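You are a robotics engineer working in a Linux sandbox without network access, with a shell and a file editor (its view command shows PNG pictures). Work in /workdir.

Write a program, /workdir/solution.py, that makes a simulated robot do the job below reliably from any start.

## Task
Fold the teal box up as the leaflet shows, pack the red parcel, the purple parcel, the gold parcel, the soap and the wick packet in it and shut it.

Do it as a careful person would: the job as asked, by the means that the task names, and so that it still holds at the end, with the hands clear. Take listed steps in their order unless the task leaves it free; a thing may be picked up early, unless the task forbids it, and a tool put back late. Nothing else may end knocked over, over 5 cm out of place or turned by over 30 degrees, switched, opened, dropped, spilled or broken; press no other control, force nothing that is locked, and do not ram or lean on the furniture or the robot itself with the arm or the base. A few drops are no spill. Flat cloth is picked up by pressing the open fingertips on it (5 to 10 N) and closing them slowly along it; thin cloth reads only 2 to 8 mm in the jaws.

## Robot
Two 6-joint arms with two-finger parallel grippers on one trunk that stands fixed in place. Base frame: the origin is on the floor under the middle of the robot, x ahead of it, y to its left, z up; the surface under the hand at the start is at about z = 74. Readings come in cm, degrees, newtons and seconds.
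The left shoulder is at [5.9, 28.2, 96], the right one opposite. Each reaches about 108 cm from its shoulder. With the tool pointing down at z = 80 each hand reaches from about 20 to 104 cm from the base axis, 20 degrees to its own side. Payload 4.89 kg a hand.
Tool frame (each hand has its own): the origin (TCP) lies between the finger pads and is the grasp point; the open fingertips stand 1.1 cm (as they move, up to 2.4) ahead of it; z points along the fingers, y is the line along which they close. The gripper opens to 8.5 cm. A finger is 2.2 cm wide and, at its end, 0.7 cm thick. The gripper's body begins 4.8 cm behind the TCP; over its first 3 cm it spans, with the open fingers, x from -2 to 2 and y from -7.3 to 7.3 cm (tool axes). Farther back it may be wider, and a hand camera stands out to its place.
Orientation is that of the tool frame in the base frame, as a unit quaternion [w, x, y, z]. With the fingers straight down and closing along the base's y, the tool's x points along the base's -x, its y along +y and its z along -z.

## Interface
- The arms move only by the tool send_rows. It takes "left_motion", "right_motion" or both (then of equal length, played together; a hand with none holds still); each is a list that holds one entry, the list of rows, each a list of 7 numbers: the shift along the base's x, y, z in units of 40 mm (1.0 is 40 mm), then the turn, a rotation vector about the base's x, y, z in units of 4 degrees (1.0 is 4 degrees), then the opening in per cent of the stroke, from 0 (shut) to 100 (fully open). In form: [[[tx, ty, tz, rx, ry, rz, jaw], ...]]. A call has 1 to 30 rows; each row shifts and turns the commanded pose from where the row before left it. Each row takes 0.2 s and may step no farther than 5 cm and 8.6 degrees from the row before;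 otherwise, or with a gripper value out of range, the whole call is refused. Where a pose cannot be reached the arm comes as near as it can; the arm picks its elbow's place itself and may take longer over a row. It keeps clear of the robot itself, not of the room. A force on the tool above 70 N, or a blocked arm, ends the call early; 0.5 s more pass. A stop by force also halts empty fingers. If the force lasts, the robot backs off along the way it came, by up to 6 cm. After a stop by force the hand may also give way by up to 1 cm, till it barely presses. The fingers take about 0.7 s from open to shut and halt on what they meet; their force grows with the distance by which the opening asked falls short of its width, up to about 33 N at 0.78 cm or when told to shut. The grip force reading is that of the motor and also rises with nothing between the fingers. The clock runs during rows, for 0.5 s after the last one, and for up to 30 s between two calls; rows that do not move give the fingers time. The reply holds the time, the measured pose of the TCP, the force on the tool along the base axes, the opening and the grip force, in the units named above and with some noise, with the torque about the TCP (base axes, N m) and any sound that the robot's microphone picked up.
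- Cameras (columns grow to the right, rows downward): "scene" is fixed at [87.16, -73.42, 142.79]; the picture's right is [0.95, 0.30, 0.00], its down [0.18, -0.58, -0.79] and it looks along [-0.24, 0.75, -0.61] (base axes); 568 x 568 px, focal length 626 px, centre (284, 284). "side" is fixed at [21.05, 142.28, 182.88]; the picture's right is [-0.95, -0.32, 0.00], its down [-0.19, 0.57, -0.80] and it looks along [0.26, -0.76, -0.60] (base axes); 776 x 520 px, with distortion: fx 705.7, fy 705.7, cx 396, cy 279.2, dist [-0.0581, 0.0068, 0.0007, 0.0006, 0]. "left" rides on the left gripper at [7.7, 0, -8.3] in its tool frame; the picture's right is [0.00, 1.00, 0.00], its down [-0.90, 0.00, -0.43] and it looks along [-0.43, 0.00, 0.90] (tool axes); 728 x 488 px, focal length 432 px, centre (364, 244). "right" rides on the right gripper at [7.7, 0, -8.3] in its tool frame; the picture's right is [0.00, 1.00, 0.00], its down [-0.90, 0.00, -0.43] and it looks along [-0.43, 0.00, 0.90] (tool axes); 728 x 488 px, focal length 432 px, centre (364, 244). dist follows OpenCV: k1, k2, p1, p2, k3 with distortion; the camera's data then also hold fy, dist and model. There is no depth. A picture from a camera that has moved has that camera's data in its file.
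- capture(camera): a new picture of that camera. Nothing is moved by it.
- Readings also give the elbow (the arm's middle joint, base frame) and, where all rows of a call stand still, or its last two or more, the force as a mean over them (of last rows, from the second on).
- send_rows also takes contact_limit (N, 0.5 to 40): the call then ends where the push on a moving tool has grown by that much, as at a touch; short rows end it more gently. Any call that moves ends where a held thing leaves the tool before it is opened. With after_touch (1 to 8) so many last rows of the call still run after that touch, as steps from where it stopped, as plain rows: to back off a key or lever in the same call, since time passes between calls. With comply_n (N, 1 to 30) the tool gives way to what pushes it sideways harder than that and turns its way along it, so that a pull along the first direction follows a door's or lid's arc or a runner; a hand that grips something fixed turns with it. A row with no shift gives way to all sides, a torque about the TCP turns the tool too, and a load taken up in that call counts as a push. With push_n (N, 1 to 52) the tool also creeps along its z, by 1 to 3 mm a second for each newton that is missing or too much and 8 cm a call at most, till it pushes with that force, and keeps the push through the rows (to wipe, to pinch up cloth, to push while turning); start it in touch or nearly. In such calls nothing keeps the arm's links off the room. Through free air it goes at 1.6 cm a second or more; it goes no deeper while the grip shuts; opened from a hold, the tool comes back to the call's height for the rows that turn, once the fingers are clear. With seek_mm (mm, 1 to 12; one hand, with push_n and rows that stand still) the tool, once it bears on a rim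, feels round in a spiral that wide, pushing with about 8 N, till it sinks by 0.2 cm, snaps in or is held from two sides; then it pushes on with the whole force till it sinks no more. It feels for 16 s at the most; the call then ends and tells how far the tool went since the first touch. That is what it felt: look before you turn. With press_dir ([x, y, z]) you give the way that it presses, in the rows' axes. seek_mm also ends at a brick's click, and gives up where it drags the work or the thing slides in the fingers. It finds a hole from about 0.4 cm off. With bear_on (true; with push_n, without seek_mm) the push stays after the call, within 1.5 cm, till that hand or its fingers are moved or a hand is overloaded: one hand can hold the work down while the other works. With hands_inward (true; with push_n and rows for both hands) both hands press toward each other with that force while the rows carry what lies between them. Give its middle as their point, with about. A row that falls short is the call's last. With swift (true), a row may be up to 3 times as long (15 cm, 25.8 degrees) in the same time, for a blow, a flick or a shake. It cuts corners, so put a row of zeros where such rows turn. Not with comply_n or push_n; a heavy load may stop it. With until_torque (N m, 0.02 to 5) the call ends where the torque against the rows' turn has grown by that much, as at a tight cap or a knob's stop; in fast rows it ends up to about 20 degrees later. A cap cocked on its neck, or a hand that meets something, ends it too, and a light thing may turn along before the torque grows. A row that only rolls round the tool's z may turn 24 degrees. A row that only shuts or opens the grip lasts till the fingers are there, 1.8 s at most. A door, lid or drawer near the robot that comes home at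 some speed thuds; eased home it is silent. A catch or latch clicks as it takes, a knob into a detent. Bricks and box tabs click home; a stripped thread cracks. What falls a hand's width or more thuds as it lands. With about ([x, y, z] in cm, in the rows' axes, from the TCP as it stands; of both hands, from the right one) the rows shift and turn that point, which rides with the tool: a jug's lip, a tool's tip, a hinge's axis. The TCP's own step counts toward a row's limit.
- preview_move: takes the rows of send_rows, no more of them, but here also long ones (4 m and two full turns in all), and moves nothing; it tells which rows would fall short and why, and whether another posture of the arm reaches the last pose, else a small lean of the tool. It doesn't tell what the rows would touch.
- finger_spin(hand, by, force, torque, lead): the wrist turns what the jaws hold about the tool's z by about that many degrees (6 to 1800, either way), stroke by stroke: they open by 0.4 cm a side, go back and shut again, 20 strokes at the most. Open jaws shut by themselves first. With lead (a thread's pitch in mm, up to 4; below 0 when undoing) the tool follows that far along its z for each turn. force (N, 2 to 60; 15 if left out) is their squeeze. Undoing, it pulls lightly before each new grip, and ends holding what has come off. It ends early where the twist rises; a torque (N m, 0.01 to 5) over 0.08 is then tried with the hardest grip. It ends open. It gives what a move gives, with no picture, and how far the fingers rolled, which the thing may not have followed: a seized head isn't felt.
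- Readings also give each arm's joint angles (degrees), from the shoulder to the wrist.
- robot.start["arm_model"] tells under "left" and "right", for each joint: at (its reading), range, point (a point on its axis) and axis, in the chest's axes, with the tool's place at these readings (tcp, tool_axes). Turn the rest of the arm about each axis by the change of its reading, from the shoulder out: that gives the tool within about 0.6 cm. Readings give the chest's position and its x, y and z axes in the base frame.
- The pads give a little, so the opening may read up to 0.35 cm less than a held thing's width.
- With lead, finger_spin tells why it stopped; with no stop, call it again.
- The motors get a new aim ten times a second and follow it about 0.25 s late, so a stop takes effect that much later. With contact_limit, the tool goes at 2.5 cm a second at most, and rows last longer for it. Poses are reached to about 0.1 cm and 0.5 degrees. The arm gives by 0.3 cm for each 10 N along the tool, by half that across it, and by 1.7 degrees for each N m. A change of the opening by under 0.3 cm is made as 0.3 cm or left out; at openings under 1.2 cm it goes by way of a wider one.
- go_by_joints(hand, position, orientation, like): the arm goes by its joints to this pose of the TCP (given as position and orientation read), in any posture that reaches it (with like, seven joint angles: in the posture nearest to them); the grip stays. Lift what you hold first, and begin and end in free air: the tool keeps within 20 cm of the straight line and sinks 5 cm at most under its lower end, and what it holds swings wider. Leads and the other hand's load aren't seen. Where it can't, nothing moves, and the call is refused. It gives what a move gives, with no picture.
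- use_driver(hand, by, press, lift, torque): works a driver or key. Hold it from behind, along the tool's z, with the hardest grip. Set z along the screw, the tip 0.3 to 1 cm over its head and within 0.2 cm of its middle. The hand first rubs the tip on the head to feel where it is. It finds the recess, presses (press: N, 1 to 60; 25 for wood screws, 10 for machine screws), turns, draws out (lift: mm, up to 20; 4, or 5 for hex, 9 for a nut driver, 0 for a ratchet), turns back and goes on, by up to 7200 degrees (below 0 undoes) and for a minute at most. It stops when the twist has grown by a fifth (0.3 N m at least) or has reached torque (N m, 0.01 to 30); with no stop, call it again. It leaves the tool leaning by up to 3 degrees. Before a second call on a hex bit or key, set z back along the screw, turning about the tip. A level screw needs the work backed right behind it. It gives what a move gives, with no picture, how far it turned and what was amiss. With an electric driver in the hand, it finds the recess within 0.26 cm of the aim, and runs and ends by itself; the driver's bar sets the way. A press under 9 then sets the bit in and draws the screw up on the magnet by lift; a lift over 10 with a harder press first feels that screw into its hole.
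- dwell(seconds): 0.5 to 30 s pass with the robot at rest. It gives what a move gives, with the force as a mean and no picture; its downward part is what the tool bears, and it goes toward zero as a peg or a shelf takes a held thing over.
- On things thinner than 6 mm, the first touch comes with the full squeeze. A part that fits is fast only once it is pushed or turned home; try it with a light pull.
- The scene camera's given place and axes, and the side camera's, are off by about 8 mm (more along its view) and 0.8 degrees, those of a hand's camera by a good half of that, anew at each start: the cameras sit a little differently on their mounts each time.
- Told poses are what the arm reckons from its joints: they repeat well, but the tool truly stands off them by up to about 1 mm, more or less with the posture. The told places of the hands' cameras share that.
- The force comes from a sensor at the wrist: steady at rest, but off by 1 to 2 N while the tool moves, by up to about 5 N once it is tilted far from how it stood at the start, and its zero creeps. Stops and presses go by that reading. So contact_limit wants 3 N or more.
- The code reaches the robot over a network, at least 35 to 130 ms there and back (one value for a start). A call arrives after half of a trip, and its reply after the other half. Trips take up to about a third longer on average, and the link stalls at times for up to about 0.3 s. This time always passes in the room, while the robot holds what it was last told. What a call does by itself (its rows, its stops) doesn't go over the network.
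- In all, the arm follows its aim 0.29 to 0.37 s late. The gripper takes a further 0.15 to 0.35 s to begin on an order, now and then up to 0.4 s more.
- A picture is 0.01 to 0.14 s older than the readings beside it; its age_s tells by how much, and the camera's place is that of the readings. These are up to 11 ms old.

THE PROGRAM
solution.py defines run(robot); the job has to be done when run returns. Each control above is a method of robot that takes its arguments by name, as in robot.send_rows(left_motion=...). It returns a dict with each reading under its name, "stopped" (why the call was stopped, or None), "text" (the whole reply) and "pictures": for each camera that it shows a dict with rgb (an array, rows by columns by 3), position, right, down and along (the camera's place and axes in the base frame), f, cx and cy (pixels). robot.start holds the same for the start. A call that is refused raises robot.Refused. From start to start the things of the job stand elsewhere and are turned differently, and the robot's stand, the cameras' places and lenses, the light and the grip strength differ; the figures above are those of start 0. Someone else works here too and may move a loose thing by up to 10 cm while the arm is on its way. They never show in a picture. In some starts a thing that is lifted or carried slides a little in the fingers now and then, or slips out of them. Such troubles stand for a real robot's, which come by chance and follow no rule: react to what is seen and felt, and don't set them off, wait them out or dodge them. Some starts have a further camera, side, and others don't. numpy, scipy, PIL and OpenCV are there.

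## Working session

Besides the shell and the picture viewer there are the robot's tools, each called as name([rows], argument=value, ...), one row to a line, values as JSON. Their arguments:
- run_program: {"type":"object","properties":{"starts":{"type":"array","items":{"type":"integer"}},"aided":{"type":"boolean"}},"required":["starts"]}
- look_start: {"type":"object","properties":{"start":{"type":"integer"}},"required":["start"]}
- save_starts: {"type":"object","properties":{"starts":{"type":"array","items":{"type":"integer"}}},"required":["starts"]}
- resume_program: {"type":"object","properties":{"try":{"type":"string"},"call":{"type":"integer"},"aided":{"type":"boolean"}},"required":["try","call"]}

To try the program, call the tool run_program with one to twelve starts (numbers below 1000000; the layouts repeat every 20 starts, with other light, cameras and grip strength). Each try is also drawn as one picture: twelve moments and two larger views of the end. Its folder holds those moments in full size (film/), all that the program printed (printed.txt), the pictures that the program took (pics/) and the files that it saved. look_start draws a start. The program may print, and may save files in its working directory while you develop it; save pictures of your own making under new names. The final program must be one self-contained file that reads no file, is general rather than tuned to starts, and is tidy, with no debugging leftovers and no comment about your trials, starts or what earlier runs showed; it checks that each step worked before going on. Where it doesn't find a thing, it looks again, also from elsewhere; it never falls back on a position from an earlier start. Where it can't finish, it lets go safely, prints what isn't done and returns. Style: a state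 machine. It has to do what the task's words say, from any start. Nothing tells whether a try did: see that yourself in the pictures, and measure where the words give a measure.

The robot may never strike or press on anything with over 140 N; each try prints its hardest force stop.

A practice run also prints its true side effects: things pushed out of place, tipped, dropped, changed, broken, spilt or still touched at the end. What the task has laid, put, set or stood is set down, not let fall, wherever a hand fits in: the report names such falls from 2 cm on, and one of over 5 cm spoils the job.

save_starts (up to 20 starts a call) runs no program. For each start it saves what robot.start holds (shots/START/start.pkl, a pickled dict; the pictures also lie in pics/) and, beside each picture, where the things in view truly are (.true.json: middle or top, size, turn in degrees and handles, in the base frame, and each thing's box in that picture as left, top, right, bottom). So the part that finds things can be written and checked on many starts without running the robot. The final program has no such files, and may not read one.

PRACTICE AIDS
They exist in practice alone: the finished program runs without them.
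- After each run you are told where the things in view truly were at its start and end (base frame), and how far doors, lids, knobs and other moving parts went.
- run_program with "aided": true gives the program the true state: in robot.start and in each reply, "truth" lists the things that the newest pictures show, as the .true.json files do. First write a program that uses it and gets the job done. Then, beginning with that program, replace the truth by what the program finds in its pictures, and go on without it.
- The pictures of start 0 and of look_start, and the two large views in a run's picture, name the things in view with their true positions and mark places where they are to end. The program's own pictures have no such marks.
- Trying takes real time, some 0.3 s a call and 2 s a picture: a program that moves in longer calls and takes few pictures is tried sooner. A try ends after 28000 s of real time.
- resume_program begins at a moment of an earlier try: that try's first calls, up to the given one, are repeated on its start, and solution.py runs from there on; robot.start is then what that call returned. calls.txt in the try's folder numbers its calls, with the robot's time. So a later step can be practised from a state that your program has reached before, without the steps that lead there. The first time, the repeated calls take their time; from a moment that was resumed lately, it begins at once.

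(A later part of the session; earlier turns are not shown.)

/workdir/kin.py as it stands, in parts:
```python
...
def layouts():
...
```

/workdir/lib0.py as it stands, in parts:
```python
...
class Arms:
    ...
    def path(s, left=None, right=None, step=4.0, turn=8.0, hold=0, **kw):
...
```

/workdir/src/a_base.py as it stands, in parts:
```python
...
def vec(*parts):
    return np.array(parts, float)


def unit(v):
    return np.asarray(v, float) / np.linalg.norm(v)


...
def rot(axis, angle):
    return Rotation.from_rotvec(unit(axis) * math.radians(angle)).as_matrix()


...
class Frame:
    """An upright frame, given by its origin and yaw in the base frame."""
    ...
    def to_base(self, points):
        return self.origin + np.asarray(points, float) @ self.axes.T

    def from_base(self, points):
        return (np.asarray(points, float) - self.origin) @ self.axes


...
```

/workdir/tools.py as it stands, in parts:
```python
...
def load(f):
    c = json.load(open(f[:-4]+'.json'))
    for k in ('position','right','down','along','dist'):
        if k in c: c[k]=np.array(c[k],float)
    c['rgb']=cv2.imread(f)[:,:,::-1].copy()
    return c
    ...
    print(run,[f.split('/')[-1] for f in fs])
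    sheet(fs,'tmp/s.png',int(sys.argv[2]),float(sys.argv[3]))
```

```bash
cd /workdir && cat > src/b_blank.py <<'E'


# -------------------------------------------------------------------- the blank

CARD = 0.28
FAR, NEAR = 1, -1


class Panel:
    """A stiff part of the blank, as it lies flat: it leaves its hinge along `out`."""

    def __init__(self, parent, out, hinge, outline):
        self.parent, self.outline = parent, np.array(outline, float)
        self.out = vec(*out, 0)
        self.hinge = self.out * hinge + Z * CARD / 2


def both_halves(half):
    return half + [(-u, v) for u, v in reversed(half)]


def blank_panels():
    panels = {
        'floor': Panel(None, (0, 1), 0, both_halves([(12.2, -10.15), (12.2, 10.16)])),
        'front': Panel('floor', (0, -1), 10.15, both_halves([(12.3, -10.15), (12.3, -15.05)])),
        'top': Panel('front', (0, -1), 15.05, both_halves([(11.6, -15.05), (11.6, -15.76)])),
        'inner': Panel('top', (0, -1), 15.76, both_halves(
            [(11.6, -15.76), (11.6, -20.45), (8.5, -20.45), (8.3, -20.8), (5.4, -20.8), (5.2, -20.45)])),
        'back': Panel('floor', (0, 1), 10.16, both_halves([(12.15, 10.16), (12.15, 15.04)])),
        'lid': Panel('back', (0, 1), 15.04, both_halves([(11.84, 15.04), (11.84, 34.3)])),
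        'flap': Panel('lid', (0, 1), 34.3, both_halves([(11.1, 34.3), (10.0, 38.4)])),
    }
    for sign, name in ((FAR, 'far'), (NEAR, 'near')):
        def half(*outline):
            return [(sign * u, v) for u, v in outline]
        side = name + ' side'
        panels[side] = Panel('floor', (sign, 0), 12.2,
                             half((12.2, -9.75), (17.05, -9.75), (17.05, 9.75), (12.2, 9.75)))
        panels[name + ' front ear'] = Panel(side, (0, -1), 9.75, half(
            (12.45, -9.75), (16.9, -9.75), (16.9, -14.0), (15.8, -15.65), (12.45, -15.65)))
        panels[name + ' back ear'] = Panel(side, (0, 1), 9.75, half(
            (12.45, 9.75), (16.9, 9.75), (16.9, 13.8), (15.8, 15.35), (12.45, 15.35)))
        panels[name + ' wing'] = Panel('lid', (sign, 0), 11.84, half(
            (11.84, 15.7), (13.4, 16.0), (14.7, 16.9), (15.6, 18.3), (15.9, 20.0), (15.9, 32.0), (11.84, 33.6)))
    return panels


PANELS = blank_panels()


def panel_poses(folds):
    """Turn and shift of each panel for the fold angles {panel: angle}."""
    poses = {None: (np.eye(3), np.zeros(3))}
    for name, panel in PANELS.items():
        turn, shift = poses[panel.parent]
        if folds.get(name):
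            fold = rot(np.cross(panel.out, Z), folds[name])
            turn, shift = turn @ fold, shift + turn @ (panel.hinge - fold @ panel.hinge)
        poses[name] = turn, shift
    return poses
E
cat > src/c_vision.py <<'E'


# ----------------------------------------------------------------------- seeing

class Picture:
    """A picture and its camera; `mount` is the shift and turn by which the camera's told place is off."""

    def __init__(self, data, mount):
        self.rgb = cv2.GaussianBlur(np.asarray(data['rgb'], np.float32), (0, 0), 0.8)
        self.position = np.array(data['position'], float)
        self.axes = np.array([data['right'], data['down'], data['along']], float)
        self.focal, self.centre, self.mount = data['f'], vec(data['cx'], data['cy']) - 0.5, mount
        self.size = self.rgb.shape[:2]
        red, green, blue = cv2.split(self.rgb)
        self.teal = (red < 0.7 * green) & (blue > 0.8 * green) & (blue < 1.22 * green) & (green - red > 12)

    def pose(self):
        turn = Rotation.from_rotvec(self.mount[3:], degrees=True).as_matrix()
        return self.position + self.mount[:3] @ self.axes, turn.T @ self.axes

    def project(self, points):
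        position, axes = self.pose()
        local = (points - position) @ axes.T
        return self.centre + self.focal * local[..., :2] / np.maximum(local[..., 2:], 1)

    def on_level(self, pixels, height):
        """Where the rays through the pixels reach that height."""
        position, axes = self.pose()
        flat = (np.asarray(pixels, float) - self.centre) / self.focal
        rays = flat @ axes[:2] + axes[2]
        return position + rays * (height - position[2]) / np.minimum(rays[..., 2:], -0.05)

    def shows(self, pixels, margin=0):
        return np.all((pixels >= margin) & (pixels <= vec(*self.size[::-1]) - 1 - margin), axis=-1)

    def sample(self, image, pixels):
        pixels = np.asarray(pixels, np.float32)
        return cv2.remap(image.astype(np.float32), pixels[..., 0], pixels[..., 1], cv2.INTER_LINEAR)


def rim_samples(spacing=0.5):
    """Points along the rims of all panels: their panels, places, and the way the rim runs there."""
    names, places, ways = [], [], []
    for name, panel in PANELS.items():
        for start, end in zip(panel.outline, np.roll(panel.outline, -1, axis=0)):
            count = int(np.linalg.norm(end - start) / spacing)
            for k in range(count):
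                for height in (0, CARD):
                    names.append(name)
                    places.append([*(start + (end - start) * (k + 0.5) / count), height])
                    ways.append([*unit(end - start), 0])
    return np.array(names), np.array(places), np.array(ways)


RIM_PANELS, RIM_PLACES, RIM_WAYS = rim_samples()


class Box:
    """Where the box stands and how far its panels are folded."""

    def __init__(self, origin, yaw):
        self.values = {'x': origin[0], 'y': origin[1], 'z': origin[2], 'yaw': yaw, **dict.fromkeys(PANELS, 0.0)}

    def frame(self):
        return Frame([self.values[axis] for axis in 'xyz'], self.values['yaw'])

    def placed(self, names, points):
        """Base-frame places of points given on the flat blank."""
        placed = np.zeros_like(points)
        for name, (turn, shift) in panel_poses(self.values).items():
            placed[names == name] = points[names == name] @ turn.T + shift
        return self.frame().to_base(placed)

    def silhouette(self, picture):
        mask, frame, poses = np.zeros(picture.size, np.uint8), self.frame(), panel_poses(self.values)
        for name, panel in PANELS.items():
            turn, shift = poses[name]
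            for height in (0, CARD / 2, CARD):
                corners = np.c_[panel.outline, np.full(len(panel.outline), height)] @ turn.T + shift
                cv2.fillPoly(mask, [np.int32(np.round(picture.project(frame.to_base(corners)) * 8))], 1, shift=3)
        return cv2.morphologyEx(mask, cv2.MORPH_CLOSE, np.ones((3, 3), np.uint8))

    def outline_matches(self, picture, reach):
        """Rim points on the silhouette, their outward normals and the teal edges found along these."""
        pixels = picture.project(self.placed(RIM_PANELS, RIM_PLACES))
        ways = picture.project(self.placed(RIM_PANELS, RIM_PLACES + 0.1 * RIM_WAYS)) - pixels
        normals = ways[:, ::-1] * (1, -1) / (np.linalg.norm(ways, axis=1, keepdims=True) + 1e-9)

        def along(image, offsets):
            return picture.sample(image, pixels[:, None] + normals[:, None] * offsets[..., None])

        silhouette = self.silhouette(picture)
        normals *= np.where(np.diff(along(silhouette, vec(-3, 3))) > 0, -1, 1)
        cover = along(silhouette, vec(-6, -3, 2.5, 5, 8))
        across = np.sum((pixels - pixels.reshape(-1, 2, 2)[:, ::-1].reshape(-1, 2)) * normals, axis=1)
        on_outline = (np.all(cover[:, :2] > 0.9, axis=1) & np.all(cover[:, 2:] < 0.1, axis=1)
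                      & (across >= 0) & picture.shows(pixels, 8))

        offsets = np.arange(-reach - 4, reach + 5.0)
        teal = along(picture.teal, offsets) > 0.5
        runs = np.lib.stride_tricks.sliding_window_view(teal, 8, axis=1)
        ends = runs[..., :4].all(axis=2) & ~runs[..., 4:].any(axis=2)
        distances = np.where(ends, offsets[3:-4] + 0.5, np.inf)
        nearest = distances[np.arange(len(pixels)), np.abs(distances).argmin(axis=1)]
        found = on_outline & np.isfinite(nearest)
        nearest = np.where(found, nearest, 0)

        colours = along(picture.rgb, nearest[:, None] + np.arange(-4, 5.0))
        contrast = colours[:, :1] - colours[:, -1:]
        share = np.sum((colours - colours[:, -1:]) * contrast, axis=2) / (np.sum(contrast ** 2, axis=2) + 1e-6)
        edges = pixels + normals * (nearest + np.clip(share, 0, 1).sum(axis=1) - 4.5)[:, None]
        return np.flatnonzero(found), normals[found], edges[found], np.flatnonzero(on_outline)

    def fit(self, pictures, free, mounts=(), reaches=(24, 14, 8, 5, 4)):
        """Move the free values {name: spread}, and the mounts, till the outline lies on the teal edges.

        Gives for each panel how many of its outline points are in view and how many of them fit.
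        """
        def apply(state):
            self.values.update(zip(free, state))
            for mount, part in zip(mounts, state[len(free):].reshape(-1, 6)):
                mount[:] = part

        def misses(state):
            apply(state)
            places = self.placed(RIM_PANELS, RIM_PLACES)
            return np.concatenate([np.sum((picture.project(places[points]) - edges) * normals, axis=1)
                                   for picture, (points, normals, edges, _) in zip(pictures, matches)])

        state = np.concatenate([[self.values[name] for name in free], *mounts])
        expected = np.concatenate([state[:len(free)], np.zeros(6 * len(mounts))])
        stiffness = 1 / np.concatenate([list(free.values()), np.tile([0.5] * 6, len(mounts))]) ** 2
        for reach in reaches:
            matches = [self.outline_matches(picture, reach) for picture in pictures]
            for _ in range(3):
                miss = misses(state)
                slopes = np.array([misses(state + nudge) - miss for nudge in 0.01 * np.eye(len(state))]) / 0.01
                weighted = slopes * 0.2 / (1 + (miss / (reach / 4)) ** 2) ** 2
                state = state - np.linalg.solve(weighted @ slopes.T + np.diag(stiffness),
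                                                weighted @ miss + stiffness * (state - expected))
            apply(state)
        self.miss = misses(state)
        fitting = RIM_PANELS[np.concatenate([match[0] for match in matches])][np.abs(self.miss) < 2]
        in_view = RIM_PANELS[np.concatenate([match[3] for match in matches])]
        self.matches = matches
        return {name: (np.sum(in_view == name), np.sum(fitting == name)) for name in PANELS}
E
cat > vlib.py <<'E'
import glob, json, cv2, numpy as np, sys
np.set_printoptions(precision=2, suppress=True, linewidth=200)
for f in sorted(glob.glob('/workdir/src/[a-y]_*.py')):
    exec(compile(open(f).read(), f, 'exec'))
from tools import load
from kin import layouts
def pic(f, mounts):
    cam=f[:-4].split('_')[-1]
    return Picture(load(f), mounts.setdefault(cam, np.zeros(6)))
E
cat > tmp/cal.py <<'E'
import sys,time; sys.path.insert(0,'.')
from vlib import *
L=layouts()
for s in (22,25,31,38):
    M={}
    P=[pic(f,M) for f in sorted(glob.glob(f'runs/033_start{s}/pics/0*.png')) if f.endswith(('left.png','right.png')) and '/000_' not in f]
    b=L[s%20]['teal box']
    B=Box((b['centre'][0]+0.5,b['centre'][1]-0.5,74),b['yaw']+1)
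    t=time.time()
    r=B.fit(P,{'x':3,'y':3,'yaw':5,'z':1},[M['left'],M['right']])
    print(s,b['centre'],b['yaw'],[round(B.values[k],2) for k in ('x','y','z','yaw')],M['left'],M['right'],np.median(abs(B.miss)).round(2),round(time.time()-t,1))
    print({k:(int(a),int(b)) for k,(a,b) in r.items()})
    if s==38:
        import pickle; pickle.dump((B.values,M),open('tmp/cal38.pkl','wb'))
E
python3 tmp/cal.py
```

```text
22 [78.1, -23.9, 74.1] 10.0 [np.float64(78.18), np.float64(-23.9), np.float64(73.61), np.float64(9.96)] [-0.45  0.05 -0.58 -0.56  0.2  -0.13] [-0.01  0.35  0.07 -0.12 -0.05 -0.03] 0.28 0.6
{'floor': (0, 0), 'front': (6, 5), 'top': (1, 0), 'inner': (180, 148), 'back': (0, 0), 'lid': (19, 15), 'flap': (224, 215), 'far side': (150, 98), 'far front ear': (39, 23), 'far back ear': (68, 30), 'far wing': (171, 88), 'near side': (110, 110), 'near front ear': (52, 45), 'near back ear': (57, 56), 'near wing': (160, 130)}
25 [71.8, -16.0, 74.1] -17.0 [np.float64(71.78), np.float64(-15.79), np.float64(73.73), np.float64(-16.67)] [ 0.18 -0.06 -0.18  0.29  0.52 -0.13] [ 0.57 -0.11 -0.19 -0.19 -0.35  0.42] 0.24 0.6
{'floor': (0, 0), 'front': (5, 2), 'top': (1, 0), 'inner': (180, 170), 'back': (0, 0), 'lid': (25, 19), 'flap': (262, 234), 'far side': (147, 105), 'far front ear': (51, 44), 'far back ear': (69, 45), 'far wing': (198, 95), 'near side': (134, 134), 'near front ear': (52, 45), 'near back ear': (55, 53), 'near wing': (203, 164)}
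31 [73.5, 5.9, 74.1] -15.0 [np.float64(73.55), np.float64(5.97), np.float64(73.85), np.float64(-14.73)] [-0.15 -0.62  0.79  0.4  -0.11  0.14] [ 0.35  0.23 -0.45 -0.48 -0.58  0.2 ] 0.37 0.6
{'floor': (0, 0), 'front': (8, 7), 'top': (1, 0), 'inner': (240, 231), 'back': (0, 0), 'lid': (17, 15), 'flap': (223, 197), 'far side': (165, 103), 'far front ear': (68, 46), 'far back ear': (68, 36), 'far wing': (152, 94), 'near side': (137, 137), 'near front ear': (69, 56), 'near back ear': (39, 38), 'near wing': (163, 129)}
38 [57.8, -3.4, 74.1] 26.0 [np.float64(57.73), np.float64(-3.33), np.float64(73.62), np.float64(25.74)] [-0.14 -0.3   0.96  0.1  -0.25 -0.12] [-0.28 -0.48 -0.66 -0.14 -0.48  0.25] 0.45 0.7
{'floor': (0, 0), 'front': (8, 3), 'top': (2, 0), 'inner': (263, 239), 'back': (0, 0), 'lid': (16, 14), 'flap': (201, 185), 'far side': (185, 131), 'far front ear': (85, 51), 'far back ear': (69, 53), 'far wing': (177, 126), 'near side': (153, 153), 'near front ear': (70, 52), 'near back ear': (24, 24), 'near wing': (124, 99)}
```

```bash
cd /workdir && cat > tmp/orth.py <<'E'
import sys,time; sys.path.insert(0,'.')
from vlib import *
s=38
M={}
fs=[f for f in sorted(glob.glob(f'runs/033_start{s}/pics/0*.png')) if f.endswith(('left.png','right.png')) and '/000_' not in f]
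P=[pic(f,M) for f in fs]
B=Box((57.8,-3.4,74),26)
B.fit(P,{'x':3,'y':3,'yaw':5},[M['left'],M['right']])
print(B.values['x'],B.values['y'],B.values['yaw'],M,np.median(abs(B.miss)))
def ortho(p,f,ur,vr,res=0.025):
    u=np.arange(ur[0],ur[1],res); v=np.arange(vr[1],vr[0],-res)
    U,V=np.meshgrid(u,v)
    q=p.project(B.frame().to_base(np.stack([U,V,U*0+0.28],-1))).astype(np.float32)
    im=cv2.remap(cv2.imread(f),q[...,0],q[...,1],cv2.INTER_CUBIC)
    for n,pa in PANELS.items():
        pts=np.c_[(pa.outline[:,0]-ur[0])/res,(vr[1]-pa.outline[:,1])/res]
        cv2.polylines(im,[np.int32(pts*8)],True,(0,0,255),1,cv2.LINE_AA,3)
    for uu in range(int(ur[0])+1,int(ur[1])): 
        x=int((uu-ur[0])/res); im[:10,x]=0; cv2.putText(im,str(uu),(x-8,22),0,0.4,(0,0,0),1)
    for vv in range(int(vr[0])+1,int(vr[1])): 
        y=int((vr[1]-vv)/res); im[y,:10]=0; cv2.putText(im,str(vv),(12,y+4),0,0.4,(0,0,0),1)
    return im
i=[f[-13:] for f in fs]; print(i)
a=ortho(P[5],fs[5],(-19,0),(-22,-6)); b=ortho(P[7],fs[7],(0,19),(-22,-6))
c=ortho(P[4],fs[4],(-19,0),(8,40),0.025); d=ortho(P[6],fs[6],(0,19),(8,40),0.025)
cv2.imwrite('tmp/s.png',np.vstack([np.hstack([c,d]),np.hstack([a,b])]))
E
python3 tmp/orth.py
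```

```text
57.74321507803095 -3.3826374849317467 25.818382324772045 {'left': array([-0.17, -0.22,  0.65,  0.08, -0.27, -0.1 ]), 'right': array([-0.28, -0.2 , -1.04,  0.01, -0.52,  0.15])} 0.4548582857302859
['/002_left.png', '003_right.png', '/006_left.png', '007_right.png', '/010_left.png', '011_right.png', '/014_left.png', '016_right.png']
```

View /workdir/tmp/s.png

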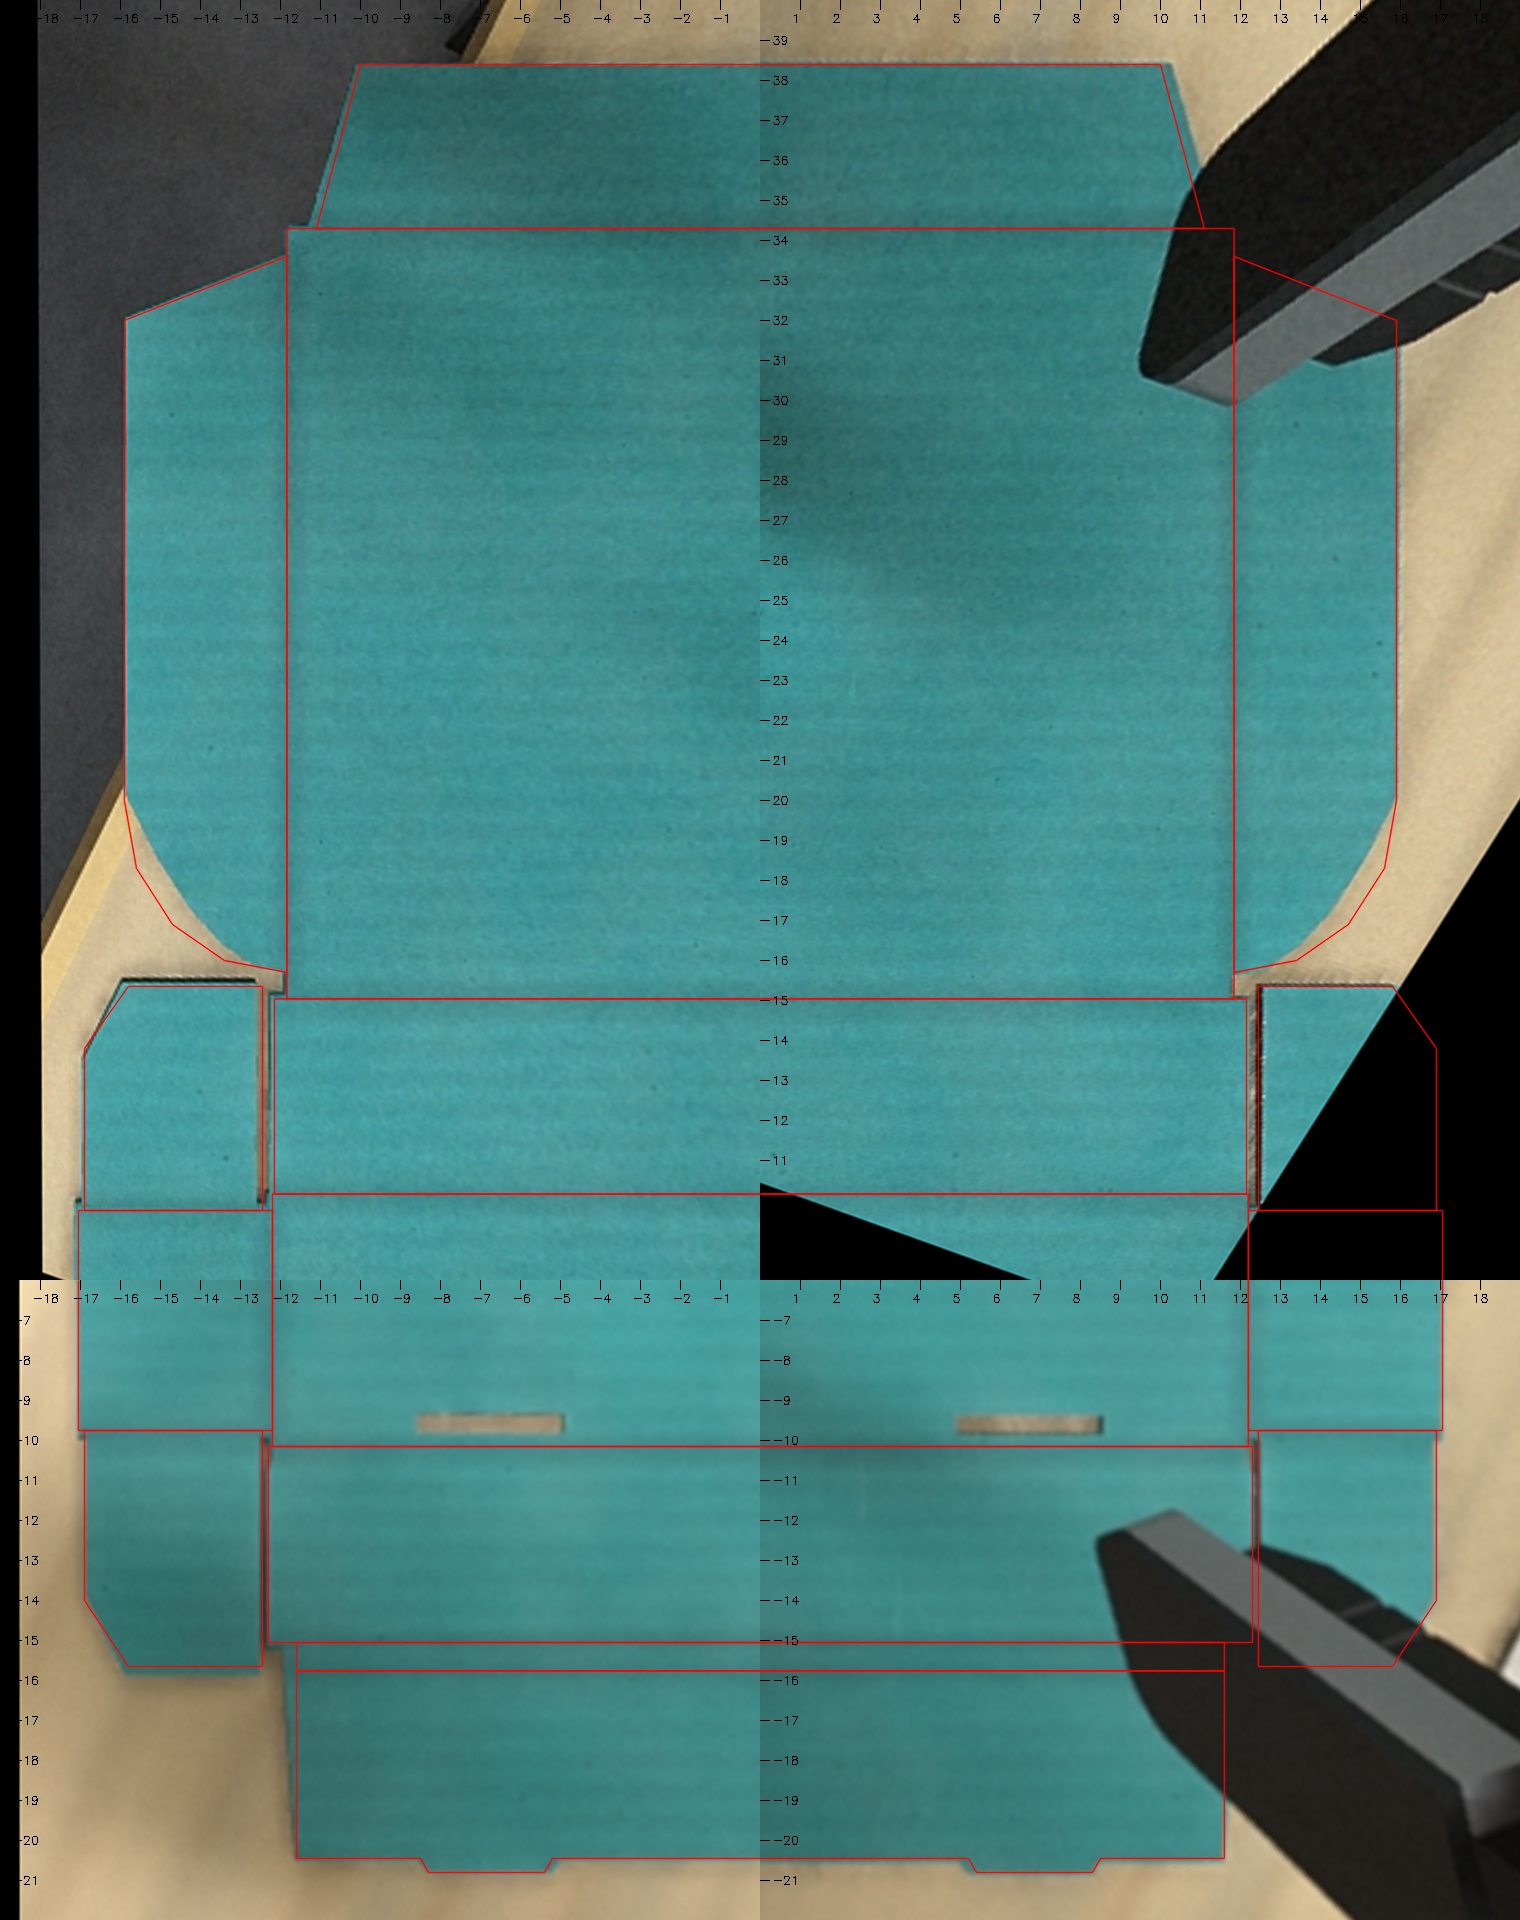

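```bash
cd /workdir && python3 - <<'E'
s=open('src/b_blank.py').read()
s=s.replace("both_halves([(11.6, -15.05), (11.6, -15.76)])","both_halves([(11.9, -15.05), (11.9, -15.76)])")
s=s.replace("[(11.6, -15.76), (11.6, -20.45), (8.5, -20.45), (8.3, -20.8), (5.4, -20.8), (5.2, -20.45)]","[(11.9, -15.76), (11.6, -20.47), (8.5, -20.47), (8.3, -20.82), (5.3, -20.82), (5.1, -20.47)]")
s=s.replace("(11.1, 34.3), (10.0, 38.4)","(11.3, 34.3), (10.2, 38.42)")
s=s.replace("(16.9, -14.0), (15.8, -15.65), (12.45, -15.65)","(16.9, -14.1), (15.85, -15.85), (12.45, -15.85)")
s=s.replace("(16.9, 13.8), (15.8, 15.35), (12.45, 15.35)","(16.9, 13.7), (15.9, 15.45), (12.45, 15.45)")
s=s.replace("(11.84, 15.7), (13.4, 16.0), (14.7, 16.9), (15.6, 18.3), (15.9, 20.0), (15.9, 32.0), (11.84, 33.6)","(11.84, 15.7), (13.0, 15.95), (14.0, 16.9), (15.0, 18.3), (15.9, 20.2), (15.9, 32.05), (11.84, 33.65)")
open('src/b_blank.py','w').write(s)
E
cat > tmp/edge.py <<'E'
import sys,time; sys.path.insert(0,'.')
from vlib import *
L=layouts()
from collections import defaultdict
D=defaultdict(list)
for s in (22,25,31,38):
    M={}
    P=[pic(f,M) for f in sorted(glob.glob(f'runs/033_start{s}/pics/0*.png')) if f.endswith(('left.png','right.png')) and '/000_' not in f]
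    b=L[s%20]['teal box']
    B=Box((b['centre'][0]+0.5,b['centre'][1]-0.5,74),b['yaw']+1)
    r=B.fit(P,{'x':3,'y':3,'yaw':5,'z':1},[M['left'],M['right']])
    print(s,b['centre'],b['yaw'],np.array([B.values[k] for k in ('x','y','z','yaw')]),M['left'],M['right'],np.median(abs(B.miss)).round(2))
    for p,(pts,nrm,edges,_) in zip(P,B.matches):
        for i,n,e in zip(pts,nrm,edges):
            q=B.frame().from_base(p.on_level(e,B.values['z']+RIM_PLACES[i,2]))
            q2=B.frame().from_base(p.on_level(e+n,B.values['z']+RIM_PLACES[i,2]))
            w=RIM_WAYS[i]; m=vec(w[1],-w[0],0); m*=np.sign((q2-q)@m)
            d=(q-RIM_PLACES[i])@m
            if abs(d)<0.4: D[RIM_PANELS[i],tuple(m[:2].round(2)+0),round(float(RIM_PLACES[i]@m),2),RIM_PLACES[i,2]].append(d)
for k in sorted(D):
    if len(D[k])>12: print(k[0],[float(x) for x in k[1]],k[2],k[3],len(D[k]),np.median(D[k]).round(3),np.std(D[k]).round(2))
E
python3 tmp/edge.py
```

```text
22 [78.1, -23.9, 74.1] 10.0 [ 78.17 -23.9   73.51   9.97] [-0.45 -0.03 -0.53 -0.61  0.22 -0.11] [-0.03  0.33  0.11 -0.1  -0.05 -0.05] 0.21
25 [71.8, -16.0, 74.1] -17.0 [ 71.77 -15.8   73.66 -16.66] [ 0.17 -0.08 -0.15  0.31  0.55 -0.14] [ 0.54 -0.12 -0.16 -0.16 -0.33  0.44] 0.21
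31 [73.5, 5.9, 74.1] -15.0 [ 73.55   5.97  73.69 -14.72] [-0.17 -0.71  0.88  0.34 -0.06  0.17] [ 0.31  0.12 -0.3  -0.54 -0.57  0.2 ] 0.26
38 [57.8, -3.4, 74.1] 26.0 [57.74 -3.34 73.61 25.76] [-0.1  -0.37  0.95  0.02 -0.26 -0.11] [-0.26 -0.47 -0.68 -0.16 -0.52  0.22] 0.34
far back ear [0.0, 1.0] 15.45 0.0 39 -0.139 0.05
far back ear [0.0, 1.0] 15.45 0.28 36 -0.006 0.03
far back ear [0.87, 0.5] 21.47 0.0 16 -0.115 0.03
far back ear [0.87, 0.5] 21.47 0.28 42 -0.09 0.08
far back ear [1.0, 0.0] 16.9 0.28 50 -0.018 0.04
far front ear [0.0, -1.0] 15.85 0.0 24 -0.006 0.03
far front ear [0.0, -1.0] 15.85 0.28 53 0.02 0.03
far front ear [0.86, -0.51] 21.75 0.28 40 -0.059 0.06
far front ear [1.0, 0.0] 16.9 0.28 79 -0.024 0.08
far side [1.0, 0.0] 17.05 0.28 443 0.015 0.06
far wing [0.37, 0.93] 35.65 0.0 40 0.008 0.03
far wing [0.37, 0.93] 35.65 0.28 47 0.034 0.06
far wing [0.69, -0.72] -2.61 0.28 21 -0.032 0.06
far wing [0.81, -0.58] 1.57 0.28 60 -0.052 0.08
far wing [0.9, -0.43] 5.72 0.28 79 -0.03 0.07
far wing [1.0, 0.0] 15.9 0.28 294 -0.022 0.06
flap [-0.97, 0.26] 19.77 0.0 63 -0.04 0.04
flap [-0.97, 0.26] 19.77 0.28 58 -0.024 0.05
flap [0.0, 1.0] 38.42 0.0 200 0.008 0.03
flap [0.0, 1.0] 38.42 0.28 443 0.016 0.05
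flap [0.97, 0.26] 19.77 0.28 122 -0.037 0.06
inner [-1.0, -0.06] 12.88 0.0 61 -0.006 0.01
inner [-1.0, -0.06] 12.88 0.28 60 -0.011 0.02
inner [0.0, -1.0] 20.47 0.0 160 0.031 0.04
inner [0.0, -1.0] 20.47 0.28 279 0.035 0.03
inner [0.0, -1.0] 20.82 0.0 60 -0.031 0.06
inner [0.0, -1.0] 20.82 0.28 108 -0.023 0.02
inner [1.0, -0.06] 12.88 0.28 125 -0.048 0.04
lid [0.0, 1.0] 34.3 0.28 18 0.097 0.04
near back ear [-1.0, 0.0] 16.9 0.0 21 -0.013 0.02
near back ear [-1.0, 0.0] 16.9 0.28 60 0.029 0.04
near back ear [-0.87, 0.5] 21.47 0.0 48 -0.073 0.04
near back ear [0.0, 1.0] 15.45 0.0 46 -0.119 0.05
near back ear [0.0, 1.0] 15.45 0.28 13 -0.052 0.02
near front ear [-1.0, 0.0] 16.9 0.0 16 -0.021 0.04
near front ear [-1.0, 0.0] 16.9 0.28 96 -0.03 0.04
near front ear [-0.86, -0.51] 21.75 0.28 52 -0.048 0.05
near front ear [0.0, -1.0] 15.85 0.0 30 0.004 0.04
near front ear [0.0, -1.0] 15.85 0.28 54 0.011 0.02
near side [-1.0, 0.0] 17.05 0.0 111 0.024 0.01
near side [-1.0, 0.0] 17.05 0.28 421 0.005 0.03
near wing [-1.0, 0.0] 15.9 0.0 161 -0.015 0.03
near wing [-1.0, 0.0] 15.9 0.28 207 -0.018 0.03
near wing [-0.9, -0.43] 5.72 0.0 16 -0.073 0.03
near wing [-0.9, -0.43] 5.72 0.28 48 -0.011 0.04
near wing [-0.81, -0.58] 1.57 0.28 36 -0.014 0.04
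near wing [-0.69, -0.72] -2.61 0.28 20 -0.015 0.04
near wing [-0.37, 0.93] 35.65 0.0 48 0.012 0.03
near wing [-0.37, 0.93] 35.65 0.28 80 -0.001 0.04
```

```bash
cd /workdir && cat > tmp/scale.py <<'E'
import sys,time; sys.path.insert(0,'.')
from vlib import *
L=layouts()
class SB(Box):
    def placed(s,names,points):
        return Box.placed(s,names,points*[1+s.values['su']/100,1+s.values['sv']/100,1])
for s in (22,25,31,38):
  for free in ({},{'su':3,'sv':3},{'su':3,'sv':3,'z':1}):
    M={}
    fs=[f for f in sorted(glob.glob(f'runs/033_start{s}/pics/0*.png')) if f.endswith(('left.png','right.png')) and '/000_' not in f]
    P=[pic(f,M) for f in fs]
    b=L[s%20]['teal box']
    B=SB((b['centre'][0]+0.5,b['centre'][1]-0.5,74),b['yaw']+1); B.values.update(su=0,sv=0)
    r=B.fit(P,{'x':3,'y':3,'yaw':5,**free},[M['left'],M['right']])
    print(s,b['centre'],b['yaw'],np.array([B.values[k] for k in ('x','y','z','yaw','su','sv')]),M['left'],M['right'],np.median(abs(B.miss)).round(2))
  print([p.focal for p in P])
E
python3 tmp/scale.py
```

```text
22 [78.1, -23.9, 74.1] 10.0 [ 78.12 -23.9   74.     9.98   0.     0.  ] [-0.42  0.33 -1.05 -0.31  0.17 -0.09] [-0.    0.65 -0.4   0.15 -0.04  0.01] 0.3
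22 [78.1, -23.9, 74.1] 10.0 [ 78.12 -23.9   74.     9.99  -0.53  -0.09] [-0.4   0.29 -0.88 -0.37  0.13 -0.1 ] [-0.04  0.67 -0.27  0.16 -0.   -0.03] 0.22
22 [78.1, -23.9, 74.1] 10.0 [ 78.15 -23.91  73.59   9.98  -0.24   0.02] [-0.38 -0.   -0.53 -0.59  0.14 -0.11] [-0.07  0.4   0.08 -0.04  0.01 -0.04] 0.23
[432.5, 432.5, 432.5, 432.5, 432.5, 432.5]
25 [71.8, -16.0, 74.1] -17.0 [ 71.74 -15.79  74.   -16.68   0.     0.  ] [ 0.23  0.07 -0.45  0.39  0.49 -0.1 ] [ 0.56  0.14 -0.53  0.06 -0.32  0.48] 0.24
25 [71.8, -16.0, 74.1] -17.0 [ 71.74 -15.79  74.   -16.67  -0.53  -0.04] [ 0.22  0.09 -0.31  0.39  0.49 -0.12] [ 0.41  0.13 -0.36  0.03 -0.17  0.49] 0.22
25 [71.8, -16.0, 74.1] -17.0 [ 71.75 -15.8   73.8  -16.66  -0.37   0.  ] [ 0.2  -0.   -0.17  0.35  0.52 -0.14] [ 0.42 -0.   -0.19 -0.07 -0.2   0.48] 0.2
[432.5, 432.5, 432.5, 432.5, 432.5, 432.5, 432.5]
31 [73.5, 5.9, 74.1] -15.0 [ 73.53   5.99  74.   -14.7    0.     0.  ] [-0.09 -0.56  0.6   0.45 -0.13  0.14] [ 0.35  0.37 -0.65 -0.35 -0.59  0.18] 0.29
31 [73.5, 5.9, 74.1] -15.0 [ 73.52   5.96  74.   -14.72  -0.56   0.01] [-0.07 -0.55  0.72  0.42 -0.19  0.18] [ 0.22  0.39 -0.44 -0.33 -0.46  0.21] 0.25
31 [73.5, 5.9, 74.1] -15.0 [ 73.53   5.96  73.83 -14.72  -0.43   0.05] [-0.07 -0.61  0.85  0.41 -0.19  0.18] [ 0.2   0.25 -0.3  -0.44 -0.46  0.22] 0.24
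[432.5, 432.5, 432.5, 432.5, 432.5, 432.5, 432.5]
38 [57.8, -3.4, 74.1] 26.0 [57.74 -3.37 74.   25.81  0.    0.  ] [-0.12 -0.2   0.6   0.09 -0.28 -0.12] [-0.29 -0.19 -1.06  0.01 -0.51  0.17] 0.38
38 [57.8, -3.4, 74.1] 26.0 [57.73 -3.38 74.   25.78 -0.23  0.22] [ 0.02 -0.1   0.61  0.24 -0.39 -0.15] [-0.3  -0.18 -1.    0.04 -0.53  0.19] 0.25
38 [57.8, -3.4, 74.1] 26.0 [57.74 -3.36 73.7  25.76 -0.12  0.22] [-0.02 -0.25  0.87  0.14 -0.33 -0.13] [-0.27 -0.39 -0.76 -0.12 -0.55  0.2 ] 0.2
[432.5, 432.5, 432.5, 432.5, 432.5, 432.5, 432.5, 432.5]
```

```bash
cd /workdir && cat > tmp/crops.py <<'E'
import sys,time; sys.path.insert(0,'.')
from vlib import *
import tools
L=layouts(); print(L[0].keys())
rows=[]
for name in ('red parcel','purple parcel','gold parcel','soap','wick packet'):
    ims=[]
    for s,fs in [(s%20,sorted(glob.glob(f'runs/033_start{s}/pics/00[2367]*.png'))) for s in (22,25,31,38)]+[(s,glob.glob(f'shots/{s}/pics/000_left.png')+glob.glob(f'shots/{s}/pics/000_right.png')) for s in range(20)]:
        t=L[s].get(name)
        if not t: print('missing',s,name); continue
        for f in fs:
            c=load(f); q=tools.project(c,np.array(t['centre']))
            if 40<q[0]<690 and 30<q[1]<330:
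                ims.append(tools.ortho(c,t['centre'],t['yaw'],(-7,7),(-5,5),74+t['size'][2],0.1)[:,:,::-1])
    print(name,len(ims)); ims=(ims+[ims[0]*0]*24)[:24]
    rows+=[np.hstack(ims[:12]),np.hstack(ims[12:])]
cv2.imwrite('tmp/s.png',np.vstack(rows))
E
python3 tmp/crops.py
```

```text
dict_keys(['teal box', 'red parcel', 'teal box inside', 'purple parcel', 'gold parcel', 'soap', 'wick packet', 'teal box right lid wing', 'teal box lid', 'teal box lid flap', 'teal box left front ear', 'teal box right back ear', 'teal box back wall', 'teal box left lid wing', 'teal box left side', 'teal box inner wall'])
red parcel 19
purple parcel 20
gold parcel 17
soap 15
wick packet 16
```

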